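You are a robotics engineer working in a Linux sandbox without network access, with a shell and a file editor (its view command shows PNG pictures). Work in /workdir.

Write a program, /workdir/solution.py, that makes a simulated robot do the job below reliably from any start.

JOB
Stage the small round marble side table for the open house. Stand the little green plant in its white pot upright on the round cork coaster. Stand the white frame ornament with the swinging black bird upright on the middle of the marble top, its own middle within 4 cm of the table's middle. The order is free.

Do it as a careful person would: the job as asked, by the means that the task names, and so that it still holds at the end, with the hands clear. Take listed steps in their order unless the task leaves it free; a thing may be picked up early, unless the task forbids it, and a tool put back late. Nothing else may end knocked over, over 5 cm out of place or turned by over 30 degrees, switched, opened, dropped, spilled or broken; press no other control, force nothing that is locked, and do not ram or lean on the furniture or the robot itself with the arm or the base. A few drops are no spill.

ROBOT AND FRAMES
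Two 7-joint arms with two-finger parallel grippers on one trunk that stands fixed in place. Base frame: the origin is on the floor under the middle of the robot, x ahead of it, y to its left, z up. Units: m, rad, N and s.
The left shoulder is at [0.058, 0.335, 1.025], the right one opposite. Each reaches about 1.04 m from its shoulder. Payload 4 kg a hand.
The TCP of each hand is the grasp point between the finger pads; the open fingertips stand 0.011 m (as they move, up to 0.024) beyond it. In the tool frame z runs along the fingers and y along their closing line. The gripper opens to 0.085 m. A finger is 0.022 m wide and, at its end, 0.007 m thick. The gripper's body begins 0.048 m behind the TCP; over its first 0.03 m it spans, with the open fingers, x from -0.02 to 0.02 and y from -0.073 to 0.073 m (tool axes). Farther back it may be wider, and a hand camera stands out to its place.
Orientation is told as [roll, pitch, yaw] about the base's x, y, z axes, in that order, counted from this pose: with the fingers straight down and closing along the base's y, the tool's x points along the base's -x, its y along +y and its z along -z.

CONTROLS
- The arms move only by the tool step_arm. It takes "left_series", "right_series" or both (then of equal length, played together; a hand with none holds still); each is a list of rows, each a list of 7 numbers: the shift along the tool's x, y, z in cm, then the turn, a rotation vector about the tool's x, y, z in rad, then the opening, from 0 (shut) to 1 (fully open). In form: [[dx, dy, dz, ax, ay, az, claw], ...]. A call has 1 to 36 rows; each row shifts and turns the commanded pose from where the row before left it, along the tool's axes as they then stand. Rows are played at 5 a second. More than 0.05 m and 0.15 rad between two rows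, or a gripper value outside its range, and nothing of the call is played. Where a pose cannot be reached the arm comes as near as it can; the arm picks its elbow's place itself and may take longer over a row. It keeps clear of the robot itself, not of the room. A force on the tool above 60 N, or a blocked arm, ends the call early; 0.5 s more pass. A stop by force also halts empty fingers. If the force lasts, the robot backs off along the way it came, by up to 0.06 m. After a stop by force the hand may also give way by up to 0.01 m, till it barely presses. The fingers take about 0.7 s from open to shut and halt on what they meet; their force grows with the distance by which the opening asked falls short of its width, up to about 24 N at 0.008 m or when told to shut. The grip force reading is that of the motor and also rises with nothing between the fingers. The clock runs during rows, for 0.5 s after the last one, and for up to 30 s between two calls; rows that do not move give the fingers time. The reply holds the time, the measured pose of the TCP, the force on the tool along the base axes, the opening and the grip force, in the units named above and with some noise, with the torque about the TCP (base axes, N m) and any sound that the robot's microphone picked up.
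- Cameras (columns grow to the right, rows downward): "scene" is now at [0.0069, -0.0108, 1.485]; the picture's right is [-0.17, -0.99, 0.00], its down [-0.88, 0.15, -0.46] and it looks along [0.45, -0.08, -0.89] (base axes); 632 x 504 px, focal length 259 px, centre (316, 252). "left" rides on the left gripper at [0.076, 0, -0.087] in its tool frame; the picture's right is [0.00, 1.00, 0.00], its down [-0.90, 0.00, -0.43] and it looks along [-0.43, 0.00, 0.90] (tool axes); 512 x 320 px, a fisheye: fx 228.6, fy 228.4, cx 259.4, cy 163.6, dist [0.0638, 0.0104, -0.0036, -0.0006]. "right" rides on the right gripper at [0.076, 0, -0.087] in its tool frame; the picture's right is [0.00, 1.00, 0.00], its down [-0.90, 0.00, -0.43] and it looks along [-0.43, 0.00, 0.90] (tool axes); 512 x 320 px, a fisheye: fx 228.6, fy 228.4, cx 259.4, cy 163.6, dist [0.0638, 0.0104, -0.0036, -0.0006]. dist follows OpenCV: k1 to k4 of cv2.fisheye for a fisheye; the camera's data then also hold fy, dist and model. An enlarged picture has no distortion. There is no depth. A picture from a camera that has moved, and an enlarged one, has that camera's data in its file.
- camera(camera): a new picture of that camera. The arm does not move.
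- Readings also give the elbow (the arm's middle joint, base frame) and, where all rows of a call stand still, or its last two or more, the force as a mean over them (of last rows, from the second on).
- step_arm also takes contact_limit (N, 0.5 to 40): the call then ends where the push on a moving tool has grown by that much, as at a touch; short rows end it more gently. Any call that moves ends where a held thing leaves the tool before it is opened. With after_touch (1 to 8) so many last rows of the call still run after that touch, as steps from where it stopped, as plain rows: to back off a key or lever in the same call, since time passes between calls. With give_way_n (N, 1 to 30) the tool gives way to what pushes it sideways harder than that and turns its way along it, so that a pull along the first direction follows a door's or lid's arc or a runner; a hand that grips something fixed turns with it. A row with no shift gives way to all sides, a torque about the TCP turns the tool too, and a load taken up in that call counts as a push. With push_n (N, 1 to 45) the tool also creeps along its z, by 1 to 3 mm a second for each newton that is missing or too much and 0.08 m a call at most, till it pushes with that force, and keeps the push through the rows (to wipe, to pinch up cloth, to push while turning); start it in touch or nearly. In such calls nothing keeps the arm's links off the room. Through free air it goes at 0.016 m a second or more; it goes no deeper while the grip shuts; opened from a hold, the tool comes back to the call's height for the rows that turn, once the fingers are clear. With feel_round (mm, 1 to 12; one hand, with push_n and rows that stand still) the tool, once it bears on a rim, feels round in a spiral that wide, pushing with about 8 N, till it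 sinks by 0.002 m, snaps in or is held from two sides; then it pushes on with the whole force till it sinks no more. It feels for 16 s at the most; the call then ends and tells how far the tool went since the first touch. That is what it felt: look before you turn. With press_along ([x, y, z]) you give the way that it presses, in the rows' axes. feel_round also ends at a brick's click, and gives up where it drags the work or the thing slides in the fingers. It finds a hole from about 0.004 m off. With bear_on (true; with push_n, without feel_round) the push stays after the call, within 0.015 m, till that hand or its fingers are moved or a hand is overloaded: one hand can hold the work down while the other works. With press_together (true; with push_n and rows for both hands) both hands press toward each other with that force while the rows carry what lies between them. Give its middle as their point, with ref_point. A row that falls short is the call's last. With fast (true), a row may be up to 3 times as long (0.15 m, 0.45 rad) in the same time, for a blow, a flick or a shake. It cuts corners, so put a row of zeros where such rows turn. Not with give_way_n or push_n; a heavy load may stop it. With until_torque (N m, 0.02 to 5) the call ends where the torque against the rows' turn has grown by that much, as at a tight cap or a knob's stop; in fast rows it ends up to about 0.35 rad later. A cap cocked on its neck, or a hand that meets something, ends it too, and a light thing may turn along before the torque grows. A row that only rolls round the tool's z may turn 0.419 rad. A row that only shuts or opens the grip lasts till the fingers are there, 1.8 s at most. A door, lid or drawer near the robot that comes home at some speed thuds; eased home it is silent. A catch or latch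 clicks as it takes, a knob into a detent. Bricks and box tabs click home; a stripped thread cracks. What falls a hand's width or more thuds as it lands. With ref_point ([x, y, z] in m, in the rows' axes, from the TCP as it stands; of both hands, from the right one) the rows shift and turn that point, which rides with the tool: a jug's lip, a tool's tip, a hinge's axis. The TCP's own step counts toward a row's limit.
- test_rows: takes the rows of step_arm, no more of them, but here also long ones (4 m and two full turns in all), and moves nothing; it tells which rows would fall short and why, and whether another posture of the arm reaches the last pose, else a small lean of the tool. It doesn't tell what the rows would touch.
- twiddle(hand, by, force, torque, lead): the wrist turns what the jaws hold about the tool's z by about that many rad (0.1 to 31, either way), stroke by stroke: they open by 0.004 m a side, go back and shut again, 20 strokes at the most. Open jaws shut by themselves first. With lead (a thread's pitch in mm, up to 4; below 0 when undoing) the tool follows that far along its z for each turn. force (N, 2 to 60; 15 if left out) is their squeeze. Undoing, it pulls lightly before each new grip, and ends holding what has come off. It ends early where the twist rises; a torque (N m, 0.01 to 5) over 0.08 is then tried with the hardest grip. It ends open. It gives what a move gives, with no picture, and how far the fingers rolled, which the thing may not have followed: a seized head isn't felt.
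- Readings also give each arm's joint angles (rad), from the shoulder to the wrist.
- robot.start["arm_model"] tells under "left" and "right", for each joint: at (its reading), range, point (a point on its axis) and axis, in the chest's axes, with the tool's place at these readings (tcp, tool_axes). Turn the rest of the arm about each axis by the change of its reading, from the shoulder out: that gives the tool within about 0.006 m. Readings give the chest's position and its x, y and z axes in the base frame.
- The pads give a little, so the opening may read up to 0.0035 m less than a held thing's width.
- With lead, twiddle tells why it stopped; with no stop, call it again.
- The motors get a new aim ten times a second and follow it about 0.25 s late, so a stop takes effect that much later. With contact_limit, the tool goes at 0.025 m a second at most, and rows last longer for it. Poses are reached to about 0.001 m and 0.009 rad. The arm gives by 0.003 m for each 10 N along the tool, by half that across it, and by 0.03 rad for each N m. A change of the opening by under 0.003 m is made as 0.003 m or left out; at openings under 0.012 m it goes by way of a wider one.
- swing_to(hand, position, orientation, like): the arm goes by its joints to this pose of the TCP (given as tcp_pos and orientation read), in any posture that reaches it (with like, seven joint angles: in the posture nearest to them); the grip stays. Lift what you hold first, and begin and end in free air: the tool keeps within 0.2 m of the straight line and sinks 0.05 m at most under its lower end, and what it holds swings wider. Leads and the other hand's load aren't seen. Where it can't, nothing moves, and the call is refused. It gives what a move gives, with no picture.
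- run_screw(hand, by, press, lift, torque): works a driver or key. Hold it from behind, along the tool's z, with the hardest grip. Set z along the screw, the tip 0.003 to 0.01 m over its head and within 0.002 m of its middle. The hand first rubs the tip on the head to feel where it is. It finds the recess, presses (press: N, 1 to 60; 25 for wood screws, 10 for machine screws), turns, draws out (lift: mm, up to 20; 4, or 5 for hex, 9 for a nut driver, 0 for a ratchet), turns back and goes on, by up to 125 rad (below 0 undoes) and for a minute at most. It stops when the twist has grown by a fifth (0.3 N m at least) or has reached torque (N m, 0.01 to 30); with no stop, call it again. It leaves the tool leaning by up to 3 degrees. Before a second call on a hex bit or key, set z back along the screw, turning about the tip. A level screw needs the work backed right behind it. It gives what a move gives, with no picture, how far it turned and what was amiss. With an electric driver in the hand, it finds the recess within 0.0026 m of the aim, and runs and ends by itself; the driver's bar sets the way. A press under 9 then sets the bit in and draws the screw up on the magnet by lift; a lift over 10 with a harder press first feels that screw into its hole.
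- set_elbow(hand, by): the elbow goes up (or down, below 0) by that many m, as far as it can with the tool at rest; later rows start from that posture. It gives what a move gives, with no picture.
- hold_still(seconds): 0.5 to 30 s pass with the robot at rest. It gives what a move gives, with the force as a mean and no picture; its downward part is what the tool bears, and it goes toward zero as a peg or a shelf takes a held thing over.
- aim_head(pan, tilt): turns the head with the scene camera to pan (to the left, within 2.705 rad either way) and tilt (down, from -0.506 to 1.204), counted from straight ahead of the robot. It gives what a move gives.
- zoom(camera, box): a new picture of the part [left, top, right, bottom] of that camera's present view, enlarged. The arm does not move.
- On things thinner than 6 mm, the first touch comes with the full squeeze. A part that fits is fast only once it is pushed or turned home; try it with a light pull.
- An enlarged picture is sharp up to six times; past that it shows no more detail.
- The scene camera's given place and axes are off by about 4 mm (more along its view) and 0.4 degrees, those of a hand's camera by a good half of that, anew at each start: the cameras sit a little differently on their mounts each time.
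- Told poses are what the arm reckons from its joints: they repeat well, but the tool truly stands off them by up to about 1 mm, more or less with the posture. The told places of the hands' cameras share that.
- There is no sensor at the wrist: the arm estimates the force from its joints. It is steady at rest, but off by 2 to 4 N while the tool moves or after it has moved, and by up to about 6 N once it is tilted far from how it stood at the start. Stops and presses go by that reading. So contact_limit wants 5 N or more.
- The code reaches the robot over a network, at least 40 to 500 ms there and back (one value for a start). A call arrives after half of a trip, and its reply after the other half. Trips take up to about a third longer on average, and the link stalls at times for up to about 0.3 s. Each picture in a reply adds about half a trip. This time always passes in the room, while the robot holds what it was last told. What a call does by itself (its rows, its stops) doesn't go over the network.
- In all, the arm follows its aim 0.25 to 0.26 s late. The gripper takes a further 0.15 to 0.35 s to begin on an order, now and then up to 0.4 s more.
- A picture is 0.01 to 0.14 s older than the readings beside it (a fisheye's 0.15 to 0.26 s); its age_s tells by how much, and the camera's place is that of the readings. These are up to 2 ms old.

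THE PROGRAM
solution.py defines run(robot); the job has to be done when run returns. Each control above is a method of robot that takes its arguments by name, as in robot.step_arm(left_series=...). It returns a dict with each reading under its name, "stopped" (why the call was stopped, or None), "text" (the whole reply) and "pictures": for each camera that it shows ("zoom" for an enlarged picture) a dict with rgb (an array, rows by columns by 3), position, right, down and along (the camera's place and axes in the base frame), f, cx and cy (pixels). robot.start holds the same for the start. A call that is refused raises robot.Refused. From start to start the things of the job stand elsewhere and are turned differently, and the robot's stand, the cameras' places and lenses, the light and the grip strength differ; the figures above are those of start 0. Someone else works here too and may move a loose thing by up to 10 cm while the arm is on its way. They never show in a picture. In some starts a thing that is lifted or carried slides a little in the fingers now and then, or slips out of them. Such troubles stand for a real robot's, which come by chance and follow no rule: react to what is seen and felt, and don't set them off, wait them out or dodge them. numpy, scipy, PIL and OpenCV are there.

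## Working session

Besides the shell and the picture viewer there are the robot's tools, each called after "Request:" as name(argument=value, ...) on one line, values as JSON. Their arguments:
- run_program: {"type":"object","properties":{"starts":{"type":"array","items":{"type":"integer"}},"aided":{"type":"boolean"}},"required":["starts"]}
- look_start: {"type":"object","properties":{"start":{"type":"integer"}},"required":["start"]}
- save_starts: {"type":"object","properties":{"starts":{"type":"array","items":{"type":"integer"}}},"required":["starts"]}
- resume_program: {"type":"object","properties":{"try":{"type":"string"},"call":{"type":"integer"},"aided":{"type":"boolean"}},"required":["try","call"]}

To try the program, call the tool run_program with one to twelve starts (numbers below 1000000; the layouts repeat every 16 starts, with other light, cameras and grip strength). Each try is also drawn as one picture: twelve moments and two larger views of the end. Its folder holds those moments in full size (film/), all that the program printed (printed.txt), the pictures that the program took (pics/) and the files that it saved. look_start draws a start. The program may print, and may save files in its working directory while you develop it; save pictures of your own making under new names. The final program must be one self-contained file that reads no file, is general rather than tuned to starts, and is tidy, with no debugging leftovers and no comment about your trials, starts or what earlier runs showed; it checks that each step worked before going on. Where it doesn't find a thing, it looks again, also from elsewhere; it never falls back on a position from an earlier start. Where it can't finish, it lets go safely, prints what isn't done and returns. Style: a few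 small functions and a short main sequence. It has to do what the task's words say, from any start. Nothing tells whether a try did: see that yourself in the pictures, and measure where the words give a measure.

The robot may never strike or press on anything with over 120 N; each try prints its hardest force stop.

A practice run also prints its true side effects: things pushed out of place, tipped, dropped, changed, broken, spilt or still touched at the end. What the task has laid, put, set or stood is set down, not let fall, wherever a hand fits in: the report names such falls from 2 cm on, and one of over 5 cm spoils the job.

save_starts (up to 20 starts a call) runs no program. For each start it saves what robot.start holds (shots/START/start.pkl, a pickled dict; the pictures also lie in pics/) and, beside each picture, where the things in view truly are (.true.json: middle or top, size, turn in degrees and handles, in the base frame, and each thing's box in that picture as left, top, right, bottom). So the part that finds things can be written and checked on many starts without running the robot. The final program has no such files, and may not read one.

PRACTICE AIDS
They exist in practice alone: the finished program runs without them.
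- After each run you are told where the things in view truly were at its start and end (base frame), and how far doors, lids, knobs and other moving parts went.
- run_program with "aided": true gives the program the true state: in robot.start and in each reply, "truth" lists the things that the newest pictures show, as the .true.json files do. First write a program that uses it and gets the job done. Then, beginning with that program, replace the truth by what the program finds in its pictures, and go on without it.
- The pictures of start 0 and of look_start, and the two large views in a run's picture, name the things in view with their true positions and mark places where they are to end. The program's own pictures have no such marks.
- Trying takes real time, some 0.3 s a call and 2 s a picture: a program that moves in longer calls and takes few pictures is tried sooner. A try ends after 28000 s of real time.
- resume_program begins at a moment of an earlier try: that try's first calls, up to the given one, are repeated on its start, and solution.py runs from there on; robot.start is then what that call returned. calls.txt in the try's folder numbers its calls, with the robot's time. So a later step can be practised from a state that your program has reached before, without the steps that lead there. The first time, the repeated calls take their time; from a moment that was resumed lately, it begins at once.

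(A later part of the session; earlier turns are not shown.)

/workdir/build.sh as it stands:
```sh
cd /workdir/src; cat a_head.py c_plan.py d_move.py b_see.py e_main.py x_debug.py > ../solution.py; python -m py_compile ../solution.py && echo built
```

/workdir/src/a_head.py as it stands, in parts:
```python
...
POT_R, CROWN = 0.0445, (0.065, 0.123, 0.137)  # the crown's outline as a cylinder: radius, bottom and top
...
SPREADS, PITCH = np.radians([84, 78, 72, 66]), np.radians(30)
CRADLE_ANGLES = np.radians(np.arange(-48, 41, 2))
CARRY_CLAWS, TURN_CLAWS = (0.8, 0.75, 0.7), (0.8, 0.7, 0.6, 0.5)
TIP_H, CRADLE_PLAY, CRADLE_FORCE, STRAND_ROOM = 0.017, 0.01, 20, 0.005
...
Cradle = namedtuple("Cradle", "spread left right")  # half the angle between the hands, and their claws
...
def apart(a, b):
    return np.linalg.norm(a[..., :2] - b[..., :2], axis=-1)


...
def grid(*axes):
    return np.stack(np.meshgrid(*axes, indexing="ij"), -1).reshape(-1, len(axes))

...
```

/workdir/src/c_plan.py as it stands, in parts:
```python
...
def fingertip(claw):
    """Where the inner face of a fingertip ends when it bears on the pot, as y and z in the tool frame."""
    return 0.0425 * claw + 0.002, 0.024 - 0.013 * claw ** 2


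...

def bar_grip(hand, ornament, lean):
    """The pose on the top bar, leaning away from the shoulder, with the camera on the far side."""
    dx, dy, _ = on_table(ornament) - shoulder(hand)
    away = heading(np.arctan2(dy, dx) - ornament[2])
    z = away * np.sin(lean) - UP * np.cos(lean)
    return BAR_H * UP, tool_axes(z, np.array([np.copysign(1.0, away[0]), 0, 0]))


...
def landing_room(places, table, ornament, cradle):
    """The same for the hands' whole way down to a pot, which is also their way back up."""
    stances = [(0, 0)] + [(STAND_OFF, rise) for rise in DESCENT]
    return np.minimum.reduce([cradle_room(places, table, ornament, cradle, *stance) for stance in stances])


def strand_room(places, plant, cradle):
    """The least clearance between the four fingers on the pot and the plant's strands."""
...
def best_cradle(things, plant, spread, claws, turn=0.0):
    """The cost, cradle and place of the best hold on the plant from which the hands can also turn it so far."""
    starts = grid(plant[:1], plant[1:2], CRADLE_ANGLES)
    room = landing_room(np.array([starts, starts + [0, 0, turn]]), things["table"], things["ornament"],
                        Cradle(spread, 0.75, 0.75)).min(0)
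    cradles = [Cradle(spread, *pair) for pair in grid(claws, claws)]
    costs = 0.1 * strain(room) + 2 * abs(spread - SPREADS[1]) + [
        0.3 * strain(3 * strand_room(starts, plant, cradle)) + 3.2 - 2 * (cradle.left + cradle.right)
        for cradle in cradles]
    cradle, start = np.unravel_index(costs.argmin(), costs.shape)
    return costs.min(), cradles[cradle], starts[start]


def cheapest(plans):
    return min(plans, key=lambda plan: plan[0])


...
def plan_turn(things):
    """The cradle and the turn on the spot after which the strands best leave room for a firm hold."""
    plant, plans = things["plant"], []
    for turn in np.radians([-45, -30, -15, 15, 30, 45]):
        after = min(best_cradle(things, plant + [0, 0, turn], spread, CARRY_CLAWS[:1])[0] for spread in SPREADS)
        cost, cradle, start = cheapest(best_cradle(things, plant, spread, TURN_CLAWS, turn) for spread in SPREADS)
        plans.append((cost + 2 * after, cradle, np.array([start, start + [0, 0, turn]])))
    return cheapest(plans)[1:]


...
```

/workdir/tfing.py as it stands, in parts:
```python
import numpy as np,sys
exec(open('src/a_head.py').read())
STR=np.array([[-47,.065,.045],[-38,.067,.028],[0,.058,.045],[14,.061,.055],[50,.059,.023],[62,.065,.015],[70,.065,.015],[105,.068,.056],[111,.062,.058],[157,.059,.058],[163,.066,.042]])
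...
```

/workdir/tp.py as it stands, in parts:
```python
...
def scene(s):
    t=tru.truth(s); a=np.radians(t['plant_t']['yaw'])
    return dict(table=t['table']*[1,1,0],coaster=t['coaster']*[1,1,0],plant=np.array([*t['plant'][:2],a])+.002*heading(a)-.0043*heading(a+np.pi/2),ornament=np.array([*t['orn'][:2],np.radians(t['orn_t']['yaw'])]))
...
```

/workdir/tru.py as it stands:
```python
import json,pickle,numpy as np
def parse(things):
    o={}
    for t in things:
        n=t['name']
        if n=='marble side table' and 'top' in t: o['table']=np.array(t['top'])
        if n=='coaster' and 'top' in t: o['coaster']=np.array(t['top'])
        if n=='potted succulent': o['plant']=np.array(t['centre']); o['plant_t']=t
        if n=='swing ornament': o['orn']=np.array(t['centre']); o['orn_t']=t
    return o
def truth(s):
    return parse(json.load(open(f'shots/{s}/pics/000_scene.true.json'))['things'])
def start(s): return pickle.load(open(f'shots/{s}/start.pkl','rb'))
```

```bash
cd /workdir; cat src/e_main.py; cat src/x_debug.py
```

```text
# ---------------------------------------------------------------- the plant

def cradle_poses(place, *stance):
    return {hand: pose_at(place, cradle_grip(hand, *stance)) for hand in HANDS}


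def cradled_places(arms, cradle):
    """Where each of the two hands has the pot; the two agree if all four fingers lie on it."""
    sprung = Cradle(cradle.spread, *(arms.now[hand + "_gripper_width"] / JAWS - 0.035 for hand in HANDS))
    return np.array([gripped_place(arms.pose(hand), cradle_grip(hand, sprung, play=0)) for hand in HANDS])


def cradle_heights(arms, cradle):
    return np.array([arms.pose(hand)[0][2] - TOP - cradle_grip(hand, cradle)[0][2] for hand in HANDS])


def move_cradle(arms, cradle, steps, height, **options):
    """Moves the pot by steps while both hands come level at that height."""
    place, series = cradled_places(arms, cradle).mean(0), {}
    poses = cradle_poses(place, cradle)
    for hand, now in zip(HANDS, cradle_heights(arms, cradle)):
        series[hand] = rows_for(steps + rising(height - now, len(steps)), poses[hand][1])
    pot = (place - arms.pose("right")[0]) * [1, 1, 0] @ poses["right"][1]
    if arms.play(series, ref_point=pot.tolist(), **options):
        show(arms, "STOP", cradle)
        raise Trouble("the hands lost their hold on the pot")


def has_moved(old, new):
    return apart(old, new) > 0.015 or np.cos(new[2] - old[2]) < np.cos(0.15)


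def descend_to_plant(arms, eyes, cradle, path):
    """Brings both hands down beside the pot, with a fresh look at each stage; returns the pot's place."""
    arms.claw.update(left=cradle.left, right=cradle.right)
    things, place, plant = eyes.things, path[0].copy(), eyes.things["plant"]
    for rise in DESCENT:
        guard = {"step": 0.015, "contact_limit": 10} if rise < DESCENT[0] else {}
        arms.go(cradle_poses(place, cradle, STAND_OFF, rise + ground(place, things["coaster"])), **guard)
        eyes.look()
        if has_moved(plant, things["plant"]) or ornament_in_way(things, cradle, path):
            raise Trouble("the things have been moved")
        place[:2] = things["plant"][:2]
    return place


def press_pot(arms, cradle, height):
    move_cradle(arms, cradle, np.zeros((8, 4)), height, push_n=CRADLE_FORCE, press_together=True)
    show(arms, "pressed", cradle)
    if apart(*cradled_places(arms, cradle)) > 0.008:
        raise Trouble("the fingers do not lie on the pot")


def carry_plant(arms, eyes, cradle):
    """Lifts the pot and carries it, in short legs, until it is seen to be over the coaster."""
    if min(arms.now[hand + "_grasp_force"] for hand in HANDS) < 11:
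        raise Trouble("the hold on the pot is not firm")
    things, place = eyes.things, cradled_places(arms, cradle).mean(0)
    twist = [0, 0, things["plant"][2] - place[2]]
    move_cradle(arms, cradle, np.zeros((6, 4)), PLANT_LIFT)
    for _ in range(20):
        eyes.look(held="plant")
        place = cradled_places(arms, cradle).mean(0)
        height = eyes.pot_height(place + twist)
        things["plant"] = place + twist
        show(arms, "carry", cradle, f"h{height*1e3:.0f}")
        place -= SPRING_BACK * heading(place[2])
        if apart(place, things["coaster"]) < 0.0025:
            return
        if height < COASTER_H + 0.002:
            raise Trouble("the pot has slid down between the fingers")
        _, path = plant_path(things, cradle, place)
        if ornament_in_way(things, cradle, path):
            raise Trouble("the ornament is in the plant's way")
        move_cradle(arms, cradle, following(path)[:9], PLANT_LIFT)
    raise Trouble("the plant did not come over the coaster")


def set_pot_down(arms, eyes, cradle):
    height = ground(cradled_places(arms, cradle).mean(0), eyes.things["coaster"])
    move_cradle(arms, cradle, np.zeros((6, 4)), height - 0.002)
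    show(arms, "set", cradle)


def free_pot(arms, cradle):
    """Parts the hands little by little, and opens any fingers that are still sprung onto the pot."""
    sprung = []
    for _ in range(10):
        left, right = cradled_places(arms, cradle)
        across = heading((left[2] + right[2] + np.pi) / 2)
        if sprung:
            arms.set_claws({hand: min(arms.claw[hand] + 0.1, 1.0) for hand in sprung})
            show(arms, "wider", cradle)
        elif (left - right) @ across < 0.012:
            arms.move({hand: (arms.pose(hand)[0] + 0.008 * side * across, arms.pose(hand)[1])
                       for hand, side in HANDS.items()}, step=0.003)
            show(arms, "part", cradle)
        sprung = [hand for hand in HANDS if arms.now[hand + "_grasp_force"] > 3 and arms.claw[hand] < 1]


def raise_hands(arms):
    """Takes both hands straight up over the things, tipping them forward to spare the elbows."""
    poses = {}
    for hand in HANDS:
        position, axes = arms.pose(hand)
        rise = max(TOP + 0.32 - position[2], 0)
        poses[hand] = position + rise * UP, axes @ Rotation.from_rotvec([0, -rise, 0]).as_matrix()
    arms.move(poses)


def move_plant(arms, eyes, cradle, path):
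    """Turns the plant on the spot or carries it onto the coaster, as the path says."""
    with ExitStack() as afterwards:
        afterwards.callback(raise_hands, arms)
        place = descend_to_plant(arms, eyes, cradle, path)
        afterwards.callback(show, arms, "backed", cradle)
        afterwards.callback(arms.draw_back, HANDS, STAND_OFF)
        height = ground(place, eyes.things["coaster"])
        arms.go(cradle_poses(place, cradle, 0, height), step=0.006, contact_limit=10)
        afterwards.callback(free_pot, arms, cradle)
        afterwards.callback(set_pot_down, arms, eyes, cradle)
        press_pot(arms, cradle, height)
        if apart(path[0], path[-1]) == 0:
            move_cradle(arms, cradle, following(path), height)
        else:
            carry_plant(arms, eyes, cradle)


# ---------------------------------------------------------------- the ornament

def over_bar(place, grip, back):
    position, axes = pose_at(place, grip)
    return position - back * axes[:, 2], axes


def holds_bar(arms, hand):
    return 0.006 < arms.now[hand + "_gripper_width"] < 0.018


def descend_to_ornament(arms, eyes, hand, grip):
    """Brings the open fingers astride the top bar, with a fresh look at each stage."""
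    place = eyes.things["ornament"]
    for back in HOVER:
        guard = {"step": 0.012, "contact_limit": 8} if back < HOVER[0] else {}
        arms.go({hand: over_bar(place, grip, back)}, **guard)
        eyes.look()
        if has_moved(place, eyes.things["ornament"]):
            raise Trouble("the ornament has been moved")
        place = eyes.things["ornament"]
    arms.go({hand: over_bar(place, grip, 0)}, step=0.005)


def carry_ornament(arms, eyes, hand, grip, goals_of):
    """Lifts the ornament and carries it, in short legs, to the best of its goals."""
    if arms.carry(hand, rising(ORNAMENT_LIFT, 4)) or not holds_bar(arms, hand):
        raise Trouble("the ornament slipped as it was lifted")
    load = arms.now[hand + "_contact_force"][2]
    eyes.look(held="ornament")
    things = {**eyes.things, "ornament": gripped_place(arms.pose(hand), grip)}
    _, path, free = ornament_path(things, hand, grip, *goals_of(things))
    if not free:
        raise Trouble("there is no free way for the ornament")
    steps = following(path)
    for i in range(0, len(steps), 4):
        stopped = arms.carry(hand, steps[i:i + 4])
        show(arms, "ocarry")
        if stopped or not holds_bar(arms, hand) or arms.now[hand + "_contact_force"][2] > load + 4.5:
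            show(arms, "oslip")
            raise Trouble("the ornament has slid down in the fingers")


def set_ornament_down(arms, hand):
    arms.carry(hand, rising(TOP + BAR_H - 0.001 - arms.pose(hand)[0][2], 8), contact_limit=7)
    show(arms, "oset")


def move_ornament(arms, eyes, goals_of):
    hand, grip = plan_ornament(eyes.things, goals_of(eyes.things))
    arms.claw[hand] = 1.0
    arms.travel(hand, over_bar(eyes.things["ornament"], grip, HOVER[0]), TOP_POSTURE)
    with ExitStack() as afterwards:
        afterwards.callback(arms.draw_back, [hand], 0.06)
        descend_to_ornament(arms, eyes, hand, grip)
        afterwards.callback(arms.set_claws, {hand: 0.8})
        arms.set_claws({hand: 0.25})
        arms.set_claws({hand: 0.0})
        if not holds_bar(arms, hand):
            raise Trouble("the fingers did not catch the bar")
        afterwards.callback(set_ornament_down, arms, hand)
        carry_ornament(arms, eyes, hand, grip, goals_of)


# ---------------------------------------------------------------- the job

def undone(things):
    """What is still to be done."""
    left = {"plant": apart(things["plant"], things["coaster"]) > 0.015,
            "ornament": apart(things["ornament"], things["table"]) > MIDDLE_LIMIT - 0.004}
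    return [name for name, open_ in left.items() if open_]


def run(robot):
    arms = Arms(robot)
    eyes = Eyes(arms)
    for _ in range(10):
        try:
            things = eyes.survey()
            todo = undone(things)
            if not todo:
                print("The plant stands on the coaster and the ornament on the middle of the table.")
                break
            if "plant" not in todo:
                move_ornament(arms, eyes, middle_goals)
                continue
            if plan := plan_plant(things):
                print("plan", np.round(plan[0], 2), np.degrees(plan[1][:, 2]).round(), strand_room(plan[1][0], things["plant"], plan[0]).round(4))
                move_plant(arms, eyes, *plan)
            else:
                print("PARK")
                move_ornament(arms, eyes, parking_goals)
        except Trouble as trouble:
            print(f"Starting over: {trouble}.")
    finish(arms)

import pickle
QUIET=('ocarry','carry','part','wider','oset'); LAST={}; LOG=[]
def truth(arms):
    t=arms.now.get('truth') or []
    for x in (t['things'] if isinstance(t,dict) else t):
        n=x['name']
        if n=='marble side table': LAST['table']=np.array([*(x.get('top') or x['centre'])[:2],0])
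        if n=='coaster': LAST['coaster']=np.array([*(x.get('top') or x['centre'])[:2],0])
        if n=='potted succulent':
            a=np.radians(x['yaw']); LAST['plant']=np.array([*x['centre'][:2],a])+.002*heading(a)-.0043*heading(a+np.pi/2); LAST['pt']=x
        if n=='swing ornament': LAST['ornament']=np.array([*x['centre'][:2],np.radians(x['yaw'])]); LAST['ot']=x
        if n=='bird swing': LAST['bird']=x.get('now')
    return dict(LAST)
def show(arms,tag,cr=None,extra=''):
    t=truth(arms); r=arms.now
    if 'pt' not in t: return
    p,o=t['pt'],t['ot']
    if cr is None:
        h=min(HANDS,key=lambda h:apart(arms.pose(h)[0],t['ornament'])); q=(arms.pose(h)[0]-on_table(t['ornament'],BAR_H))*1e3
        s=f"tcp-bar {q.round()} z{(o['centre'][2]-.659)*1e3:.0f} t{o['tilt']} bird{t['bird']} w{r[h+'_gripper_width']*1e3:.1f} f{r[h+'_contact_force']} off{apart(t['ornament'],t['table'])*1e3:.0f}"
    else:
        pl=cradled_places(arms,cr); q=(t['plant']-pl.mean(0))[:2]*1e3; e=(t['plant']-t['coaster'])*1e3
        s=f"g{apart(*pl)*1e3:.0f} d{q[0]:.0f},{q[1]:.0f} z{(p['centre'][2]-.605)*1e3:.0f} t{p['tilt']} y{p['yaw']:.0f} F{r['left_grasp_force']:.0f},{r['right_grasp_force']:.0f} w{r['left_gripper_width']/.085:.2f},{r['right_gripper_width']/.085:.2f} f{np.hypot(*r['left_contact_force'][:2]):.0f},{np.hypot(*r['right_contact_force'][:2]):.0f} e{e[0]:.0f},{e[1]:.0f}"
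    line=f"{tag} {r['time_s']:.0f}s {s} {extra} {(r['stopped'] or '')[11:55]}"
    open('detail.txt','a').write(line+'\n')
    if tag not in QUIET: print(line)
def finish(arms):
    t=truth(arms)
    if 'pt' in t: print('END plant %.0f ornament %.0f'%(1e3*apart(t['plant'],t['coaster']),1e3*apart(t['ornament'],t['table'])))
    pickle.dump(LOG,open('log.pkl','wb'))

def _spy():
    view0=Eyes.view; NEW=[]
    def view(self,camera,box=None):
        v=view0(self,camera,box); truth(self.arms); NEW.append((camera,v.lens)); return v
    Eyes.view=view
    def wrap(name):
        f0=getattr(Eyes,name)
        def f(self,*a,**k):
            NEW.clear()
            try: r=f0(self,*a,**k)
            finally:
                arms=self.arms; t=truth(arms)
                LOG.append(dict(tag=name,held=k.get('held'),views=dict(NEW),truth=t,things=dict(self.things),poses={h:arms.pose(h) for h in HANDS},claw=dict(arms.claw),time=arms.now['time_s']))
            s=f"{name} {len(LOG)-1} {arms.now['time_s']:.0f}s {'-'+''.join(sorted(x[0] for x in r)) if isinstance(r,set) else ''}"
            for n,m in (('table',0),('coaster',0),('plant',360),('ornament',180)):
                if n in self.things and n!=k.get('held') and (n!='table' or name=='find_table'):
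                    d=self.things[n]-t.get(n,0); s+=f" {n[0]}({d[0]*1e3:.0f},{d[1]*1e3:.0f}"+(f",{(np.degrees(d[2])+m/2)%m-m/2:.0f})" if m else ')')
            open('detail.txt','a').write(s+'\n')
            return r
        setattr(Eyes,name,f)
    for n in ('look','find_table'): wrap(n)
_spy()
```

```bash
cd /workdir; cat src/b_see.py
```

```text
# ---------------------------------------------------------------- seeing

class View:
    """A picture and its camera, with maps of what is light and what has the colour of leaves or of cork."""

    def __init__(self, picture, white=0.0, error=0.0):
        self.lens, self.eye = picture, np.array(picture["position"]) - error
        self.axes = np.array([picture[axis] for axis in ("right", "down", "along")])
        colour = np.log(cv2.GaussianBlur(picture["rgb"].astype(np.float32), (0, 0), 0.7) + 6) - white
        self.colours = red, green, self.light = np.moveaxis(colour, -1, 0)
        redness, yellowness = red - green, green - self.light
        self.leaf = np.clip(np.minimum(-redness / 0.08, yellowness / 0.2), 0, 1)
        self.cork = np.exp(-((redness - 0.22) / 0.14) ** 2 - ((yellowness - 0.33) / 0.16) ** 2)

    def pixels(self, points):
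        x, y, z = np.moveaxis((points - self.eye) @ self.axes.T, -1, 0)
        lens = self.lens
        if lens.get("model") == "fisheye":
            angle = np.arctan2(np.hypot(x, y), z)
            scale = angle * np.polyval([*lens["dist"][::-1], 1], angle ** 2) / np.hypot(x, y)
        else:
            scale = 1 / np.maximum(z, 0.001)
        return lens["cx"] + lens["f"] * scale * x, lens["cy"] + lens.get("fy", lens["f"]) * scale * y

    def at(self, image, points):
        """An image's values at these points of the room; not a number outside the picture."""
        return map_coordinates(image, self.pixels(points)[::-1], order=1, cval=np.nan)

    def lowered(self, height):
        """The view in which a thing at that height seems to stand on the marble."""
        view = copy(self)
        view.eye = self.eye - height * UP
        return view

    def box(self, centre, radius):
        """The part of the picture that shows a ball."""
        size = np.array(self.light.shape[::-1])
        half = size * min(self.lens["f"] * radius / np.linalg.norm(centre - self.eye) / size[1], 0.5)
        middle = np.clip(self.pixels(centre), half, size - half)
        return [int(edge) for edge in (*(middle - half), *(middle + half))]


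def evidence(contrasts):
    return np.nan_to_num(np.clip(contrasts, -0.5, 1)).mean(-1)


def outline_fit(view, image, places, radius, low, high):
    """How well an upright cylinder at these places stands out in an image."""
    outward = heading(np.linspace(0, 2 * np.pi, 36, endpoint=False))
    rim = on_table(places)[:, None] + radius * outward
    rim += UP * np.where(((view.eye - rim) * outward).sum(-1, keepdims=True) > 0, low, high)
    side = unit(np.cross(np.cross(UP, outward), view.eye - rim))
    return np.mean([evidence(view.at(image, rim - width * side) - view.at(image, rim + width * side))
                    for width in (0.003, 0.009)], axis=0)


def ridge(view, image, points, way, width):
    """By how much an image is higher at points than to either side of a line through them."""
    side = width * unit(np.cross(way, view.eye - points))
    return view.at(image, points) - np.array([view.at(image, points + side), view.at(image, points - side)])


def table_fit(view, places):
    return outline_fit(view, view.light, places, TABLE_R, -TABLE_THICK, 0)


def coaster_fit(view, places):
    return outline_fit(view, view.cork, places, COASTER_R, 0, COASTER_H)


def crown_fit(view, places):
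    return outline_fit(view, view.leaf, places, *CROWN) * (view.eye[2] > TOP + 0.21)


def strand_fit(view, place, turns):
    """For each turn of a plant near that place, how well the beads on its strands show."""
    shifts = np.linspace(-0.006, 0.006, 5)
    places = place + grid(shifts, shifts, turns)
    beads = turned(places, round_axis(BEADS))
    in_sight = (unit((view.eye - beads) * [1, 1, 0]) * heading(places[:, 2:] + BEADS[:, 0])).sum(-1) > -0.2
    fits = ridge(view, view.leaf, beads, UP, 0.012).mean(0) - (1 - view.at(view.leaf, beads)) / 2
    return np.nansum(fits * in_sight, axis=-1).reshape(-1, len(turns)).max(0)


def ornament_fit(view, places):
    """How well the light rods of the upright frame and the dark bird show."""
    posts = turned(places, grid([-POST, POST], [0], np.linspace(0.03, BAR_H - 0.02, 7)))
    bar = turned(places, grid(np.linspace(-0.06, 0.06, 7), [0], [BAR_H]))
    rods = [ridge(view, view.light, points, way, width).min(0) / 0.3
            for points, way in ((posts, UP), (bar, heading(places[:, 2:]))) for width in (0.008, 0.013)]
    bird = -ridge(view, view.light, turned(places, grid([0], [0], [0.1, 0.11, 0.12])), UP, 0.03).max(0)
    return 0.8 * evidence(np.concatenate(rods, axis=1)) + 0.2 * evidence(bird)


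def best_fit(fit, views, places, steps):
    """The best of these places, improved in ever smaller steps, and its summed fit in the views."""
    for scale in (1, 1, 0.5, 0.25, 0):
        fits = sum(fit(view, places) for view in views)
        best = places[fits.argmax()]
        places = best + scale * grid(*[np.unique([-step, 0, step]) for step in steps])
    return best, fits.max()


class Eyes:
    """Keeps track of where the things are, with the head's camera and those of both hands."""

    def __init__(self, arms):
        self.arms, self.things, self.views = arms, {}, {}
        self.head, self.white, self.error = None, {}, {}

    def view(self, camera, box=None):
        if box:
            self.arms.call("zoom", camera=camera, box=box)
        else:
            self.arms.call("camera", camera=camera)
        picture = self.arms.now["pictures"]["zoom" if box else camera]
        return View(picture, self.white.get(camera, 0.0), self.error.get(camera, 0.0))

    def take_views(self, table):
        self.views = {"scene": self.view("scene", self.head.box(on_table(table, 0.08), 0.31)),
                      **{hand: self.view(hand) for hand in HANDS}}
        return list(self.views.values())

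    def search_table(self):
        places = grid(np.arange(0.3, 1.0, 0.01), np.arange(-0.5, 0.5, 0.01), [0])
        for pan, tilt in HEAD_SEARCH:
            self.arms.call("aim_head", pan=pan, tilt=tilt)
            table, fit = best_fit(table_fit, [self.view("scene")], places, FLAT_STEPS)
            if fit > 0.42:
                return table
            go_to_lookouts(self.arms, np.array([0.5, 0, 0]), *LOOKOUTS[-1])
        raise Trouble("the table is not to be seen")

    def find_table(self):
        """Measures the table with the hands' cameras; the marble then sets the head camera and the colours right."""
        rough = self.search_table()
        go_to_lookouts(self.arms, rough, *LOOKOUTS[0])
        self.arms.call("aim_head", pan=float(np.arctan2(rough[1], rough[0])), tilt=float(np.arctan2(0.9, rough[0])))
        self.head = self.view("scene")
        scene, *hands = self.take_views(rough)
        places = table_places(rough, 0.05, 0.006, [0])
        table, fit = best_fit(table_fit, hands, places, FLAT_STEPS)
        if fit < 0.6:
            raise Trouble("the table is not to be seen from the hands")
        marble = on_table(table_places(table, 0.18, 0.01, [0]))
        self.white = {camera: np.nanmedian([view.at(colour, marble) for colour in view.colours], axis=1)
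                      for camera, view in self.views.items()}
        self.error = {"scene": best_fit(table_fit, [scene], places, FLAT_STEPS)[0] - table}
        self.things["table"] = table

    def follow(self, name, fit, views, places, steps):
        """Takes a thing's new place if it is seen well, or is gone from its old one; tells if it was seen well."""
        place, found = best_fit(fit, views, places, steps)
        gone = name in self.things and sum(fit(view, self.things[name][None])[0] for view in views) < 0.1
        if found > SEEN_WELL or gone and found > SEEN_WELL / 2:
            self.things[name] = place
        return found > SEEN_WELL

    def look(self, held=None):
        """Takes a new look at the things that are not held; returns the names of those that were not seen well."""
        things = self.things
        views = self.take_views(things["table"])

        def places(name, turns):
            return table_places(things["table"], 0.184, 0.008, things.get(name, np.zeros(3))[2] + np.radians(turns))

        seen = {"coaster": self.follow("coaster", coaster_fit, views, places("coaster", [0]), FLAT_STEPS)}
        if held != "ornament":
            seen["ornament"] = self.follow("ornament", ornament_fit, views, places("ornament", range(-90, 90, 6)),
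                                           (0.004, 0.004, 0.05))
        if held != "plant":
            seen["plant"] = self.follow("plant", crown_fit, self.plant_views(), places("plant", [0]), FLAT_STEPS)
        return {name for name, well in seen.items() if not well}

    def plant_views(self):
        known = {"plant", "coaster"} <= self.things.keys()
        height = ground(self.things["plant"], self.things["coaster"]) if known else 0
        return [view.lowered(height) for view in self.views.values()]

    def survey(self):
        """Looks at all things from above, and from elsewhere if one of them is not found."""
        things = self.things
        if "table" not in things:
            self.find_table()
        for lookout in LOOKOUTS:
            go_to_lookouts(self.arms, things["table"], *lookout)
            missing = self.look()
            if missing == {"coaster"} and "coaster" in things and apart(things["plant"], things["coaster"]) < 0.08:
                missing = None
            if not missing:
                turns = np.radians(np.arange(-180, 180, 3))
                fits = sum(strand_fit(view, things["plant"], turns) for view in self.plant_views())
                things["plant"] = things["plant"] + [0, 0, turns[fits.argmax()]]
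                return things
        raise Trouble(f"the {' and the '.join(sorted(missing))} cannot be seen standing on the table")

    def pot_height(self, plant):
        """How high the newest pictures show the held pot, which is known to be near that place."""
        turns = np.radians(np.arange(-9, 10, 3))
        return max(np.arange(-0.003, 0.027, 0.002), key=lambda height: sum(
            strand_fit(view.lowered(height), plant, turns) for view in self.views.values()).max())
```

```bash
cd /workdir; cat tp.py; cat tp2.py; sh build.sh; time python tp.py; ls runs | tail -20
```

```text
import sys,time
exec(''.join(open('src/'+f).read() for f in ('a_head.py','c_plan.py')))
import tru
def scene(s):
    t=tru.truth(s); a=np.radians(t['plant_t']['yaw'])
    return dict(table=t['table']*[1,1,0],coaster=t['coaster']*[1,1,0],plant=np.array([*t['plant'][:2],a])+.002*heading(a)-.0043*heading(a+np.pi/2),ornament=np.array([*t['orn'][:2],np.radians(t['orn_t']['yaw'])]))
def story(T):
    out=''
    for k in range(4):
        p=plan_plant(T)
        if p is None:
            out+=' PARK'
            try:
                g=parking_goals(T); hand,grip=plan_ornament(T,g); T={**T,'ornament':ornament_path(T,hand,grip,*g)[1][-1]}
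            except Trouble as e: return out+' NOWAY'
            continue
        cr,path=p; turn=apart(path[0],path[-1])==0
        rm=min(landing_room(path[[0,-1]],T['table'],T['ornament'],cr).min(),cradle_room(along_path(path,.01),T['table'],T['ornament'],cr).min())
        out+=f" {'turn' if turn else 'carry'}[{np.degrees(cr.spread):.0f} {cr.left:.2f} {cr.right:.2f} a{np.degrees(path[0,2]):.0f}>{np.degrees(path[-1,2]):.0f} s{1e3*strand_room(path[0],T['plant'],cr):.1f} r{rm*1e3:.0f}]"
        if not turn: return out
        T={**T,'plant':T['plant']+path[1]-path[0]}
    return out+' LOOP'
if __name__=='__main__':
    for s in range(16):
        t0=time.time(); print(s,story(scene(s)),'%.1fs'%(time.time()-t0))
exec(open('tp.py').read().split("if __name__")[0])
ends=round_axis(BEADS[BEADS[:, 2] < 0.065] - [0, 0, 0.003])+TOP*UP
def room(az,claw):
    cr=Cradle(np.pi/2,claw,claw); position,axes=cradle_grip('left',cr,play=0); half,length=fingertip(claw)
    finger = grid([-0.007, 0.007], [0.004 + half, -0.004 - half], length - np.arange(0.004, 0.045, 0.005))
    P=turned(grid([0],[0],np.radians(az-90)),position+finger@axes.T)[...,None,:]
    return np.hypot(apart(P, ends), np.maximum(ends[:, 2] - P[..., 2], 0)).min((-1, -2)) - 0.008
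az=np.arange(-180,180,6.)
print('     ',' '.join('%2d'%(abs(a)//10) if a%30==0 else '  ' for a in az))
for c in (.85,.8,.75,.7,.6,.5,.3): print('%.2f '%c,' '.join('%2d'%min(max(r*1e3,0),99) if r>.001 else ' .' for r in room(az,c)))
T=scene(3); print(np.degrees(T['plant'][2]))
for sp in (84,78,72,66,60):
    st=grid(T['plant'][:1],T['plant'][1:2],np.radians(np.arange(-48,41,4))); print(sp,(1e3*landing_room(st,T['table'],T['ornament'],Cradle(np.radians(sp),.75,.75))).round().astype(int))
cr,path=plan_turn(T); print(cr,np.degrees(path[:,2]),strand_room(path[0],T['plant'],cr),ornament_in_way(T,cr,path))
print(story({**T,'plant':T['plant']+path[1]-path[0]}))
built
0  carry[72 0.80 0.80 a6>12 s10.1 r18] 1.1s
1  carry[78 0.80 0.75 a4>4 s10.1 r43] 1.0s
2  carry[78 0.80 0.80 a-4>-1 s9.0 r38] 1.0s
3  carry[66 0.80 0.80 a-12>-12 s4.0 r14] 3.0s
4  carry[66 0.80 0.80 a-14>-14 s5.3 r17] 1.1s
5  carry[72 0.80 0.70 a-4>-4 s5.2 r24] 1.0s
6  carry[72 0.70 0.75 a14>-19 s7.3 r10] 1.1s
7  turn[66 0.50 0.80 a-16>14 s9.1 r29] carry[78 0.75 0.80 a-24>-21 s10.8 r27] 5.0s
8  carry[72 0.80 0.80 a4>-11 s7.9 r15] 1.0s
9  carry[78 0.80 0.70 a0>-9 s10.5 r25] 1.0s
10  carry[78 0.75 0.80 a0>0 s8.8 r20] 1.0s
11  carry[66 0.80 0.80 a10>1 s6.3 r21] 1.0s
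12  carry[72 0.80 0.80 a6>-12 s10.1 r5] 1.1s
13  carry[78 0.70 0.80 a-8>-8 s7.5 r23] 1.0s
14  carry[78 0.80 0.75 a0>-9 s9.9 r-0] 1.0s
15  turn[66 0.80 0.50 a-26>-41 s6.7 r18] carry[78 0.80 0.70 a-10>-10 s9.0 r17] 5.1s
025_start12
025_start14
025_start15
025_start3
025_start5
025_start6
026_start1
026_start10
027_start0
027_start15
027_start2
027_start7
028_start10
028_start13
028_start8
028_start9
029_start20
029_start3
029_start7
030_start3
real	0m26.882s
user	0m25.969s
sys	0m1.100s
```

```bash
cd /workdir; cat > tp3.py <<'E'
exec(open('tp.py').read().split("if __name__")[0])
import sys
T=scene(int(sys.argv[1])); plant=T['plant']; print({k:np.round(v,3) for k,v in T.items()},np.degrees(plant[2]))
SP=np.radians([84,78,72,66,60])
for turn in np.radians([-60,-45,-30,-15,0,15,30,45,60]):
    aft=[best_cradle(T,plant+[0,0,turn],s,CARRY_CLAWS) for s in SP[:4]]; a=cheapest(aft)
    print('turn %.0f after: cost %.2f'%(np.degrees(turn),a[0]),np.round([np.degrees(a[1][0]),*a[1][1:]],2),'a%.0f s%.1f'%(np.degrees(a[2][2]),1e3*strand_room(a[2],plant+[0,0,turn],a[1])))
    for s in SP:
        c,cr,st=best_cradle(T,plant,s,(.8,.7,.6,.5,.3),turn)
        rm=landing_room(np.array([st,st+[0,0,turn]]),T['table'],T['ornament'],cr).min()
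        print('     sp%.0f cost %.2f claws %.1f %.1f a%.0f s%.1f r%.0f'%(np.degrees(s),c,cr.left,cr.right,np.degrees(st[2]),1e3*strand_room(st,plant,cr),rm*1e3))
E
python tp3.py 3; cat runs/029_start3/printed.txt | head -80
```

```text
{'table': array([0.754, 0.172, 0.   ]), 'coaster': array([0.659, 0.061, 0.   ]), 'plant': array([0.718, 0.236, 2.705]), 'ornament': array([0.878, 0.138, 0.628])} 155.0
turn -60 after: cost 14.26 [78.   0.7  0.8] a-2 s-1.6
     sp84 cost 142.17 claws 0.8 0.3 a30 s4.2 r-174
     sp78 cost 102.77 claws 0.8 0.3 a30 s4.6 r-141
     sp72 cost 78.04 claws 0.8 0.7 a30 s-0.5 r-111
     sp66 cost 50.81 claws 0.3 0.8 a30 s0.8 r-89
     sp60 cost 26.05 claws 0.3 0.6 a30 s6.0 r-56
turn -45 after: cost 13.51 [78.   0.8  0.8] a-2 s-1.3
     sp84 cost 94.17 claws 0.5 0.3 a22 s8.0 r-142
     sp78 cost 64.09 claws 0.8 0.6 a22 s6.1 r-105
     sp72 cost 39.39 claws 0.8 0.6 a22 s6.2 r-75
     sp66 cost 27.26 claws 0.8 0.7 a22 s0.4 r-43
     sp60 cost 19.95 claws 0.8 0.6 a22 s-1.7 r-12
turn -30 after: cost 4.23 [72.   0.8  0.7] a-6 s4.2
     sp84 cost 57.63 claws 0.6 0.5 a16 s7.2 r-97
     sp78 cost 34.43 claws 0.5 0.6 a14 s8.8 r-74
     sp72 cost 18.18 claws 0.8 0.5 a14 s5.4 r-37
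     sp66 cost 6.31 claws 0.8 0.3 a14 s7.7 r-6
     sp60 cost 7.32 claws 0.8 0.3 a12 s2.8 r13
turn -15 after: cost 4.80 [78.   0.7  0.7] a0 s4.8
     sp84 cost 26.93 claws 0.7 0.6 a8 s9.2 r-56
     sp78 cost 13.37 claws 0.6 0.5 a8 s8.3 r-25
     sp72 cost 4.98 claws 0.5 0.3 a6 s9.3 r-2
     sp66 cost 3.41 claws 0.8 0.3 a10 s6.8 r23
     sp60 cost 6.37 claws 0.8 0.3 a12 s2.8 r39
turn 0 after: cost 4.52 [66.   0.8  0.8] a-12 s4.0
     sp84 cost 9.89 claws 0.8 0.3 a0 s8.0 r-13
     sp78 cost 3.20 claws 0.7 0.3 a0 s9.5 r15
     sp72 cost 3.10 claws 0.6 0.3 a4 s7.6 r24
     sp66 cost 3.41 claws 0.8 0.3 a10 s6.8 r23
     sp60 cost 1.54 claws 0.7 0.7 a-16 s8.0 r23
turn 15 after: cost 2.51 [66.    0.8   0.75] a-2 s5.3
     sp84 cost 34.35 claws 0.3 0.3 a-8 s1.8 r-64
     sp78 cost 17.26 claws 0.8 0.3 a-8 s2.0 r-25
     sp72 cost 16.94 claws 0.8 0.8 a-12 s-0.4 r-15
     sp66 cost 4.52 claws 0.8 0.8 a-12 s4.0 r14
     sp60 cost 1.54 claws 0.7 0.7 a-16 s8.0 r23
turn 30 after: cost 5.02 [66.    0.8   0.75] a12 s5.0
     sp84 cost 63.07 claws 0.3 0.3 a-14 s2.4 r-98
     sp78 cost 44.84 claws 0.3 0.8 a-16 s-0.8 r-76
     sp72 cost 21.73 claws 0.8 0.8 a-16 s1.8 r-37
     sp66 cost 8.29 claws 0.8 0.8 a-16 s3.8 r-7
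     sp60 cost 1.76 claws 0.7 0.7 a-16 s8.0 r21
turn 45 after: cost 1.17 [72.    0.7   0.75] a-2 s7.3
     sp84 cost 101.42 claws 0.6 0.8 a-22 s0.1 r-136
     sp78 cost 65.35 claws 0.3 0.8 a-22 s4.1 r-109
     sp72 cost 43.31 claws 0.3 0.8 a-22 s2.5 r-77
     sp66 cost 27.61 claws 0.8 0.8 a-22 s0.8 r-48
     sp60 cost 9.84 claws 0.8 0.8 a-22 s6.4 r-21
turn 60 after: cost 5.51 [78.   0.8  0.8] a0 s3.7
     sp84 cost 140.70 claws 0.6 0.8 a-30 s5.2 r-174
     sp78 cost 100.98 claws 0.5 0.7 a-30 s6.6 r-148
     sp72 cost 69.36 claws 0.3 0.7 a-30 s8.3 r-121
     sp66 cost 46.89 claws 0.3 0.8 a-30 s3.6 r-89
     sp60 cost 32.04 claws 0.3 0.8 a-30 s0.7 r-56
plan [1.15 0.8  0.8 ] [-12.  -8. -12.] 0.0068
pressed 70s g8 d5,-3 z1 t2 y157 F8,9 w0.85,0.86 f17,20 e71,173  
set 72s g7 d4,-1 z0 t0 y156 F9,9 w0.85,0.85 f18,18 e71,176  
backed 79s g90 d28,-5 z0 t0 y152 F0,0 w1.00,1.00 f1,2 e65,173  
Starting over: the hold on the pot is not firm.
plan [1.15 0.8  0.8 ] [-12.  -8. -12.] 0.0043
backed 127s g115 d25,1 z0 t0 y148 F0,0 w0.80,0.80 f2,3 e73,177  
Starting over: the left hand did not reach its place (stopped in row 8 (right hand): the force on the tool changed by as much as was asked; the commanded pose now lies on the row's line, as far along as the tool got).
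plan [1.15 0.8  0.8 ] [-12.  -8. -12.] 0.002
pressed 175s g12 d8,-3 z2 t3 y133 F10,22 w0.86,0.82 f17,22 e86,178  
set 177s g12 d9,0 z1 t2 y134 F11,22 w0.86,0.82 f17,17 e88,182  
backed 184s g93 d23,-3 z0 t0 y143 F0,0 w0.80,0.90 f1,3 e83,174  
Starting over: the fingers do not lie on the pot.
plan [1.15 0.8  0.5 ] [ 6. -9.] 0.0061
pressed 236s g4 d-1,-1 z1 t1 y142 F22,5 w0.86,0.53 f19,21 e91,177  
STOP 239s g2 d-1,-1 z1 t1 y129 F14,1 w0.81,0.50 f2,5 e84,179  row 6 (right hand): the held thing left the 
STOP 241s g2 d-1,-0 z0 t0 y129 F5,1 w0.84,0.50 f2,3 e85,181  row 5 (left hand): the held thing left the t
backed 244s g87 d15,-0 z0 t0 y129 F0,0 w0.80,0.50 f1,1 e85,182  
Starting over: the hands lost their hold on the pot.
plan [1.26 0.8  0.7 ] [-2.  4. -5.] 0.0055
Starting over: the things have been moved.
plan [1.26 0.8  0.7 ] [-2.  4. -5.] 0.0055
Starting over: the things have been moved.
plan [1.26 0.8  0.7 ] [-2.  4. -5.] 0.0059
Starting over: the things have been moved.
plan [1.26 0.8  0.7 ] [-2.  4. -5.] 0.0055
Starting over: the things have been moved.
plan [1.26 0.8  0.7 ] [-2.  4. -5.] 0.0059
pressed 446s g3 d-1,-0 z1 t1 y130 F21,21 w0.86,0.74 f17,21 e93,184  
set 490s g3 d-1,1 z6 t0 y128 F22,21 w0.86,0.73 f19,21 e7,-1  
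backed 497s g97 d14,-0 z6 t0 y119 F0,0 w0.91,0.80 f2,2 e1,-1  
END plant 1 ornament 9
```

```bash
cd /workdir; for d in runs/02[3-9]*; do echo "== $d"; grep -E "^(plan|pressed|END|Starting|STOP)" $d/printed.txt | cut -c1-130; done
```

```text
== runs/023_start15
== runs/024_start18
END plant 169 ornament 148
== runs/024_start23
END plant 194 ornament 136
== runs/024_start27
END plant 181 ornament 94
== runs/025_start12
plan [1.26 0.8  0.8 ] [  6.  -8. -15.] 0.0102
pressed 55s g2 d1,-1 z0 t0 y-45 F21,21 f21,21 e-19,259 
STOP 58s g4 d-1,-2 z13 t4 y-35 F1,22 f3,4 e-20,257 row 6 (left hand): the held thing left the t
Starting over: the hold on the pot gave way (stopped in row 6 (left hand): the held thing left the tool; the commanded pose is now
plan [1.26 0.8  0.8 ] [  8.  -8. -13.] 0.0102
pressed 110s g1 d0,0 z0 t0 y-42 F22,22 f19,21 e-8,260 
END plant 5 ornament 3
== runs/025_start14
plan [1.36 0.8  0.75] [ -2. -20. -11.] 0.0094
pressed 41s g3 d1,-1 z0 t0 y42 F20,18 f18,21 e120,210 
END plant 6 ornament 1
== runs/025_start15
plan [1.15 0.8  0.5 ] [-26. -41.] 0.005
Starting over: the things have been moved.
== runs/025_start3
plan [1.15 0.8  0.8 ] [-12.  -8. -12.] 0.0052
pressed 50s g3 d-1,-1 z0 t1 y155 F8,22 f16,18 e66,178 
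Starting over: the hold on the pot is not firm.
plan [1.15 0.8  0.8 ] [-14.  -8. -14.] 0.0052
Starting over: the things have been moved.
plan [1.15 0.8  0.8 ] [-14.  -8. -14.] 0.0035
pressed 116s g5 d4,-1 z0 t0 y152 F8,9 f18,19 e86,111 
Starting over: the hold on the pot is not firm.
plan [1.15 0.8  0.8 ] [-14.  -8. -14.] 0.0027
pressed 162s g8 d9,-3 z0 t0 y144 F8,8 f18,18 e100,109 
Starting over: the fingers do not lie on the pot.
plan [1.26 0.8  0.7 ] [ 4. -8. -5.] 0.003
pressed 209s g2 d-1,2 z0 t0 y137 F22,5 f19,19 e103,111 
Starting over: the hold on the pot is not firm.
plan [1.26 0.8  0.7 ] [-4.  4. -4.] 0.0059
pressed 254s g1 d-1,0 z1 t1 y128 F22,21 f19,20 e104,110 
END plant 7 ornament 1
== runs/025_start5
plan [1.26 0.8  0.7 ] [-6. -8. -6.] 0.0054
Starting over: the things have been moved.
plan [1.47 0.8  0.8 ] [-6. -6. -6.] 0.0075
pressed 71s g4 d0,0 z0 t0 y115 F18,17 f18,21 e74,101 
END plant 9 ornament 13
== runs/025_start6
plan [1.26 0.7  0.75] [ 14. -32. -19.] 0.0088
pressed 48s g2 d-0,1 z0 t0 y-146 F16,15 f21,18 e12,238 
END plant 6 ornament 1
== runs/026_start1
END plant 100 ornament 126
== runs/026_start10
END plant 222 ornament 90
== runs/027_start0
plan [1.26 0.8  0.8 ] [ 6.  4. 12.] 0.0102
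pressed 41s g1 d-1,1 z0 t0 y-46 F20,20 w0.85,0.84 f17,22 e-36,166 
END plant 5 ornament 32
== runs/027_start15
plan [1.15 0.8  0.5 ] [-26. -41.] 0.005
pressed 40s g3 d0,-1 z0 t0 y-149 F21,19 w0.84,0.53 f17,21 e113,156 
plan [1.36 0.8  0.75] [-12. -20. -12.] 0.0098
pressed 87s g2 d0,1 z0 t0 y-167 F22,18 w0.84,0.78 f19,19 e118,159 
END plant 9 ornament 4
== runs/027_start2
plan [1.36 0.8  0.8 ] [-4. -2. -1.] 0.0102
pressed 42s g3 d1,-0 z0 t0 y36 F21,20 w0.83,0.82 f21,20 e69,164 
END plant 3 ornament 1
== runs/027_start7
plan [1.26 0.7  0.8 ] [-6. -8. -9.] 0.0054
pressed 40s g3 d1,-1 z0 t0 y-14 F20,20 w0.72,0.84 f20,17 e83,179 
STOP 45s g9 d2,3 z13 t4 y-20 F1,8 w0.68,0.78 f5,1 e69,148 row 8 (left hand): the held thing left the t
Starting over: the hands lost their hold on the pot.
plan [1.26 0.7  0.8 ] [-10. -10. -10.] 0.0059
pressed 81s g2 d-0,-1 z0 t0 y-21 F21,20 w0.73,0.84 f20,19 e76,146 
END plant 6 ornament 1
== runs/028_start10
plan [1.36 0.8  0.8 ] [0. 4. 0.] 0.0102
pressed 41s g3 d0,-0 z0 t0 y-45 F17,18 w0.83,0.82 f19,22 e25,202 
STOP 69s g12 d1,3 z6 t0 y-51 F2,6 w0.81,0.71 f5,6 e-1,5 row 7 (left hand): the held thing left the t
Starting over: the hands lost their hold on the pot.
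END plant 5 ornament 3
== runs/028_start13
plan [1.36 0.7  0.8 ] [-8. -8. -8.] 0.0099
pressed 47s g3 d0,-0 z0 t0 y-173 F16,18 w0.72,0.83 f18,20 e90,163 
STOP 75s g6 d-3,-8 z6 t1 y-167 F0,42 w0.67,0.95 f3,2 e-6,-14 row 6 (left hand): the held thing left the t
Starting over: the hands lost their hold on the pot.
END plant 14 ornament 3
== runs/028_start8
plan [1.26 0.8  0.8 ] [  4.  -8. -11.] 0.008
pressed 41s g1 d-1,-1 z0 t0 y-44 F16,15 w0.84,0.85 f20,21 e-44,227 
END plant 10 ornament 3
== runs/028_start9
plan [1.36 0.8  0.7 ] [ -2.  -8. -11.] 0.0101
pressed 57s g3 d1,-0 z0 t0 y43 F19,17 w0.83,0.72 f21,19 e32,207 
STOP 89s g4 d1,-2 z6 t0 y30 F1,6 w0.81,0.73 f5,4 e-4,-3 row 7 (left hand): the held thing left the t
Starting over: the hands lost their hold on the pot.
END plant 7 ornament 4
== runs/029_start20
plan [1.15 0.75 0.8 ] [-14.  -8. -14.] 0.0098
Starting over: the things have been moved.
plan [1.15 0.75 0.8 ] [-14.  -8. -14.] 0.0098
Starting over: the things have been moved.
plan [1.15 0.75 0.8 ] [-14.  -8. -14.] 0.0098
Starting over: the things have been moved.
plan [1.15 0.75 0.8 ] [-14.  -8. -14.] 0.01
Starting over: the things have been moved.
plan [1.15 0.75 0.8 ] [-14.  -8. -14.] 0.0098
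Starting over: the things have been moved.
plan [1.15 0.75 0.8 ] [-14.  -8. -14.] 0.0098
Starting over: the things have been moved.
plan [1.15 0.75 0.8 ] [-14.  -8. -14.] 0.0098
Starting over: the things have been moved.
plan [1.15 0.75 0.8 ] [-14.  -8. -14.] 0.01
Starting over: the things have been moved.
plan [1.15 0.75 0.8 ] [-14.  -8. -14.] 0.0098
Starting over: the things have been moved.
plan [1.15 0.75 0.8 ] [-14.  -8. -14.] 0.0098
Starting over: the things have been moved.
END plant 163 ornament 133
== runs/029_start3
plan [1.15 0.8  0.8 ] [-12.  -8. -12.] 0.0068
pressed 70s g8 d5,-3 z1 t2 y157 F8,9 w0.85,0.86 f17,20 e71,173  
Starting over: the hold on the pot is not firm.
plan [1.15 0.8  0.8 ] [-12.  -8. -12.] 0.0043
Starting over: the left hand did not reach its place (stopped in row 8 (right hand): the force on the tool changed by as much as w
plan [1.15 0.8  0.8 ] [-12.  -8. -12.] 0.002
pressed 175s g12 d8,-3 z2 t3 y133 F10,22 w0.86,0.82 f17,22 e86,178  
Starting over: the fingers do not lie on the pot.
plan [1.15 0.8  0.5 ] [ 6. -9.] 0.0061
pressed 236s g4 d-1,-1 z1 t1 y142 F22,5 w0.86,0.53 f19,21 e91,177  
STOP 239s g2 d-1,-1 z1 t1 y129 F14,1 w0.81,0.50 f2,5 e84,179  row 6 (right hand): the held thing left the 
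STOP 241s g2 d-1,-0 z0 t0 y129 F5,1 w0.84,0.50 f2,3 e85,181  row 5 (left hand): the held thing left the t
Starting over: the hands lost their hold on the pot.
plan [1.26 0.8  0.7 ] [-2.  4. -5.] 0.0055
Starting over: the things have been moved.
plan [1.26 0.8  0.7 ] [-2.  4. -5.] 0.0055
Starting over: the things have been moved.
plan [1.26 0.8  0.7 ] [-2.  4. -5.] 0.0059
Starting over: the things have been moved.
plan [1.26 0.8  0.7 ] [-2.  4. -5.] 0.0055
Starting over: the things have been moved.
plan [1.26 0.8  0.7 ] [-2.  4. -5.] 0.0059
pressed 446s g3 d-1,-0 z1 t1 y130 F21,21 w0.86,0.74 f17,21 e93,184  
END plant 1 ornament 9
== runs/029_start7
plan [1.15 0.75 0.8 ] [16.  6. -5.] 0.0092
Starting over: the things have been moved.
plan [1.26 0.7  0.8 ] [ -6.  -9. -12.] 0.0069
Starting over: the things have been moved.
plan [1.26 0.7  0.8 ] [ -6.  -9. -12.] 0.0066
Starting over: the things have been moved.
plan [1.26 0.7  0.8 ] [ -6.  -9. -12.] 0.0066
Starting over: the things have been moved.
plan [1.15 0.75 0.8 ] [14.  5. -4.] 0.0084
Starting over: the things have been moved.
plan [1.26 0.7  0.75] [ -6.  -9. -12.] 0.0072
Starting over: the things have been moved.
plan [1.26 0.7  0.8 ] [-12. -12. -12.] 0.0069
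Starting over: the things have been moved.
plan [1.26 0.7  0.8 ] [ -6.  -9. -12.] 0.0066
Starting over: the things have been moved.
plan [1.26 0.7  0.8 ] [ -6.  -9. -12.] 0.0069
Starting over: the things have been moved.
plan [1.26 0.7  0.75] [ -6.  -9. -12.] 0.0068
Starting over: the things have been moved.
END plant 193 ornament 136
```

```bash
cd /workdir; python - <<'E'
import re
p='src/c_plan.py'; s=open(p).read()
s=s.replace('''def bar_grip(''','''def tips_pass(cradle):
    """Whether the two fingers on the robot's side of the pot stay well apart."""
    return 2 * cradle.spread - np.arcsin(fingertip(np.array(cradle[1:]))[0] / POT_R).sum() > np.radians(31)


def bar_grip(''')
s=s.replace('''    cradles = [Cradle(spread, *pair) for pair in grid(claws, claws)]
''','''    cradles = list(filter(tips_pass, (Cradle(spread, *pair) for pair in grid(claws, claws))))
''')
s=s.replace('''    for turn in np.radians([-45, -30, -15, 15, 30, 45]):
        after = min(best_cradle(things, plant + [0, 0, turn], spread, CARRY_CLAWS[:1])[0] for spread in SPREADS)
''','''    for turn in np.radians([-42, -32, -22, -12, 12, 22, 32, 42]):
        after = min(best_cradle(things, plant + [0, 0, turn], spread, CARRY_CLAWS[::2])[0] for spread in SPREADS)
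''')
open(p,'w').write(s)
p='src/a_head.py'; s=open(p).read()
s=s.replace("(0.8, 0.7, 0.6, 0.5)","(0.8, 0.7, 0.55, 0.35)")
open(p,'w').write(s)
E
python tp.py
```

```text
0  carry[72 0.80 0.80 a6>12 s10.1 r18] 1.2s
1  carry[78 0.80 0.75 a4>4 s10.1 r43] 1.3s
2  carry[78 0.80 0.80 a-4>-1 s9.0 r38] 1.2s
3  turn[66 0.80 0.35 a12>-10 s6.9 r14] carry[72 0.80 0.70 a0>-3 s5.5 r29] 7.4s
4  carry[66 0.70 0.80 a-14>-14 s5.3 r18] 1.2s
5  carry[72 0.80 0.70 a-4>-4 s5.2 r24] 1.3s
6  carry[72 0.70 0.75 a14>-19 s7.3 r10] 1.2s
7  turn[66 0.35 0.80 a-2>-34 s9.0 r32] carry[78 0.80 0.80 a0>-15 s9.3 r31] 7.2s
8  carry[72 0.80 0.80 a4>-11 s7.9 r15] 1.2s
9  carry[78 0.80 0.70 a0>-9 s10.5 r25] 1.3s
10  carry[78 0.75 0.80 a0>0 s8.8 r20] 1.2s
11  carry[66 0.80 0.70 a8>2 s5.2 r29] 1.3s
12  carry[72 0.80 0.80 a6>-12 s10.1 r5] 1.2s
13  carry[78 0.70 0.80 a-8>-8 s7.5 r23] 1.2s
14  carry[78 0.80 0.75 a0>-9 s9.9 r-0] 1.2s
15  turn[66 0.80 0.35 a-18>-40 s5.9 r23] carry[78 0.80 0.75 a-16>-13 s9.0 r31] 7.1s
```

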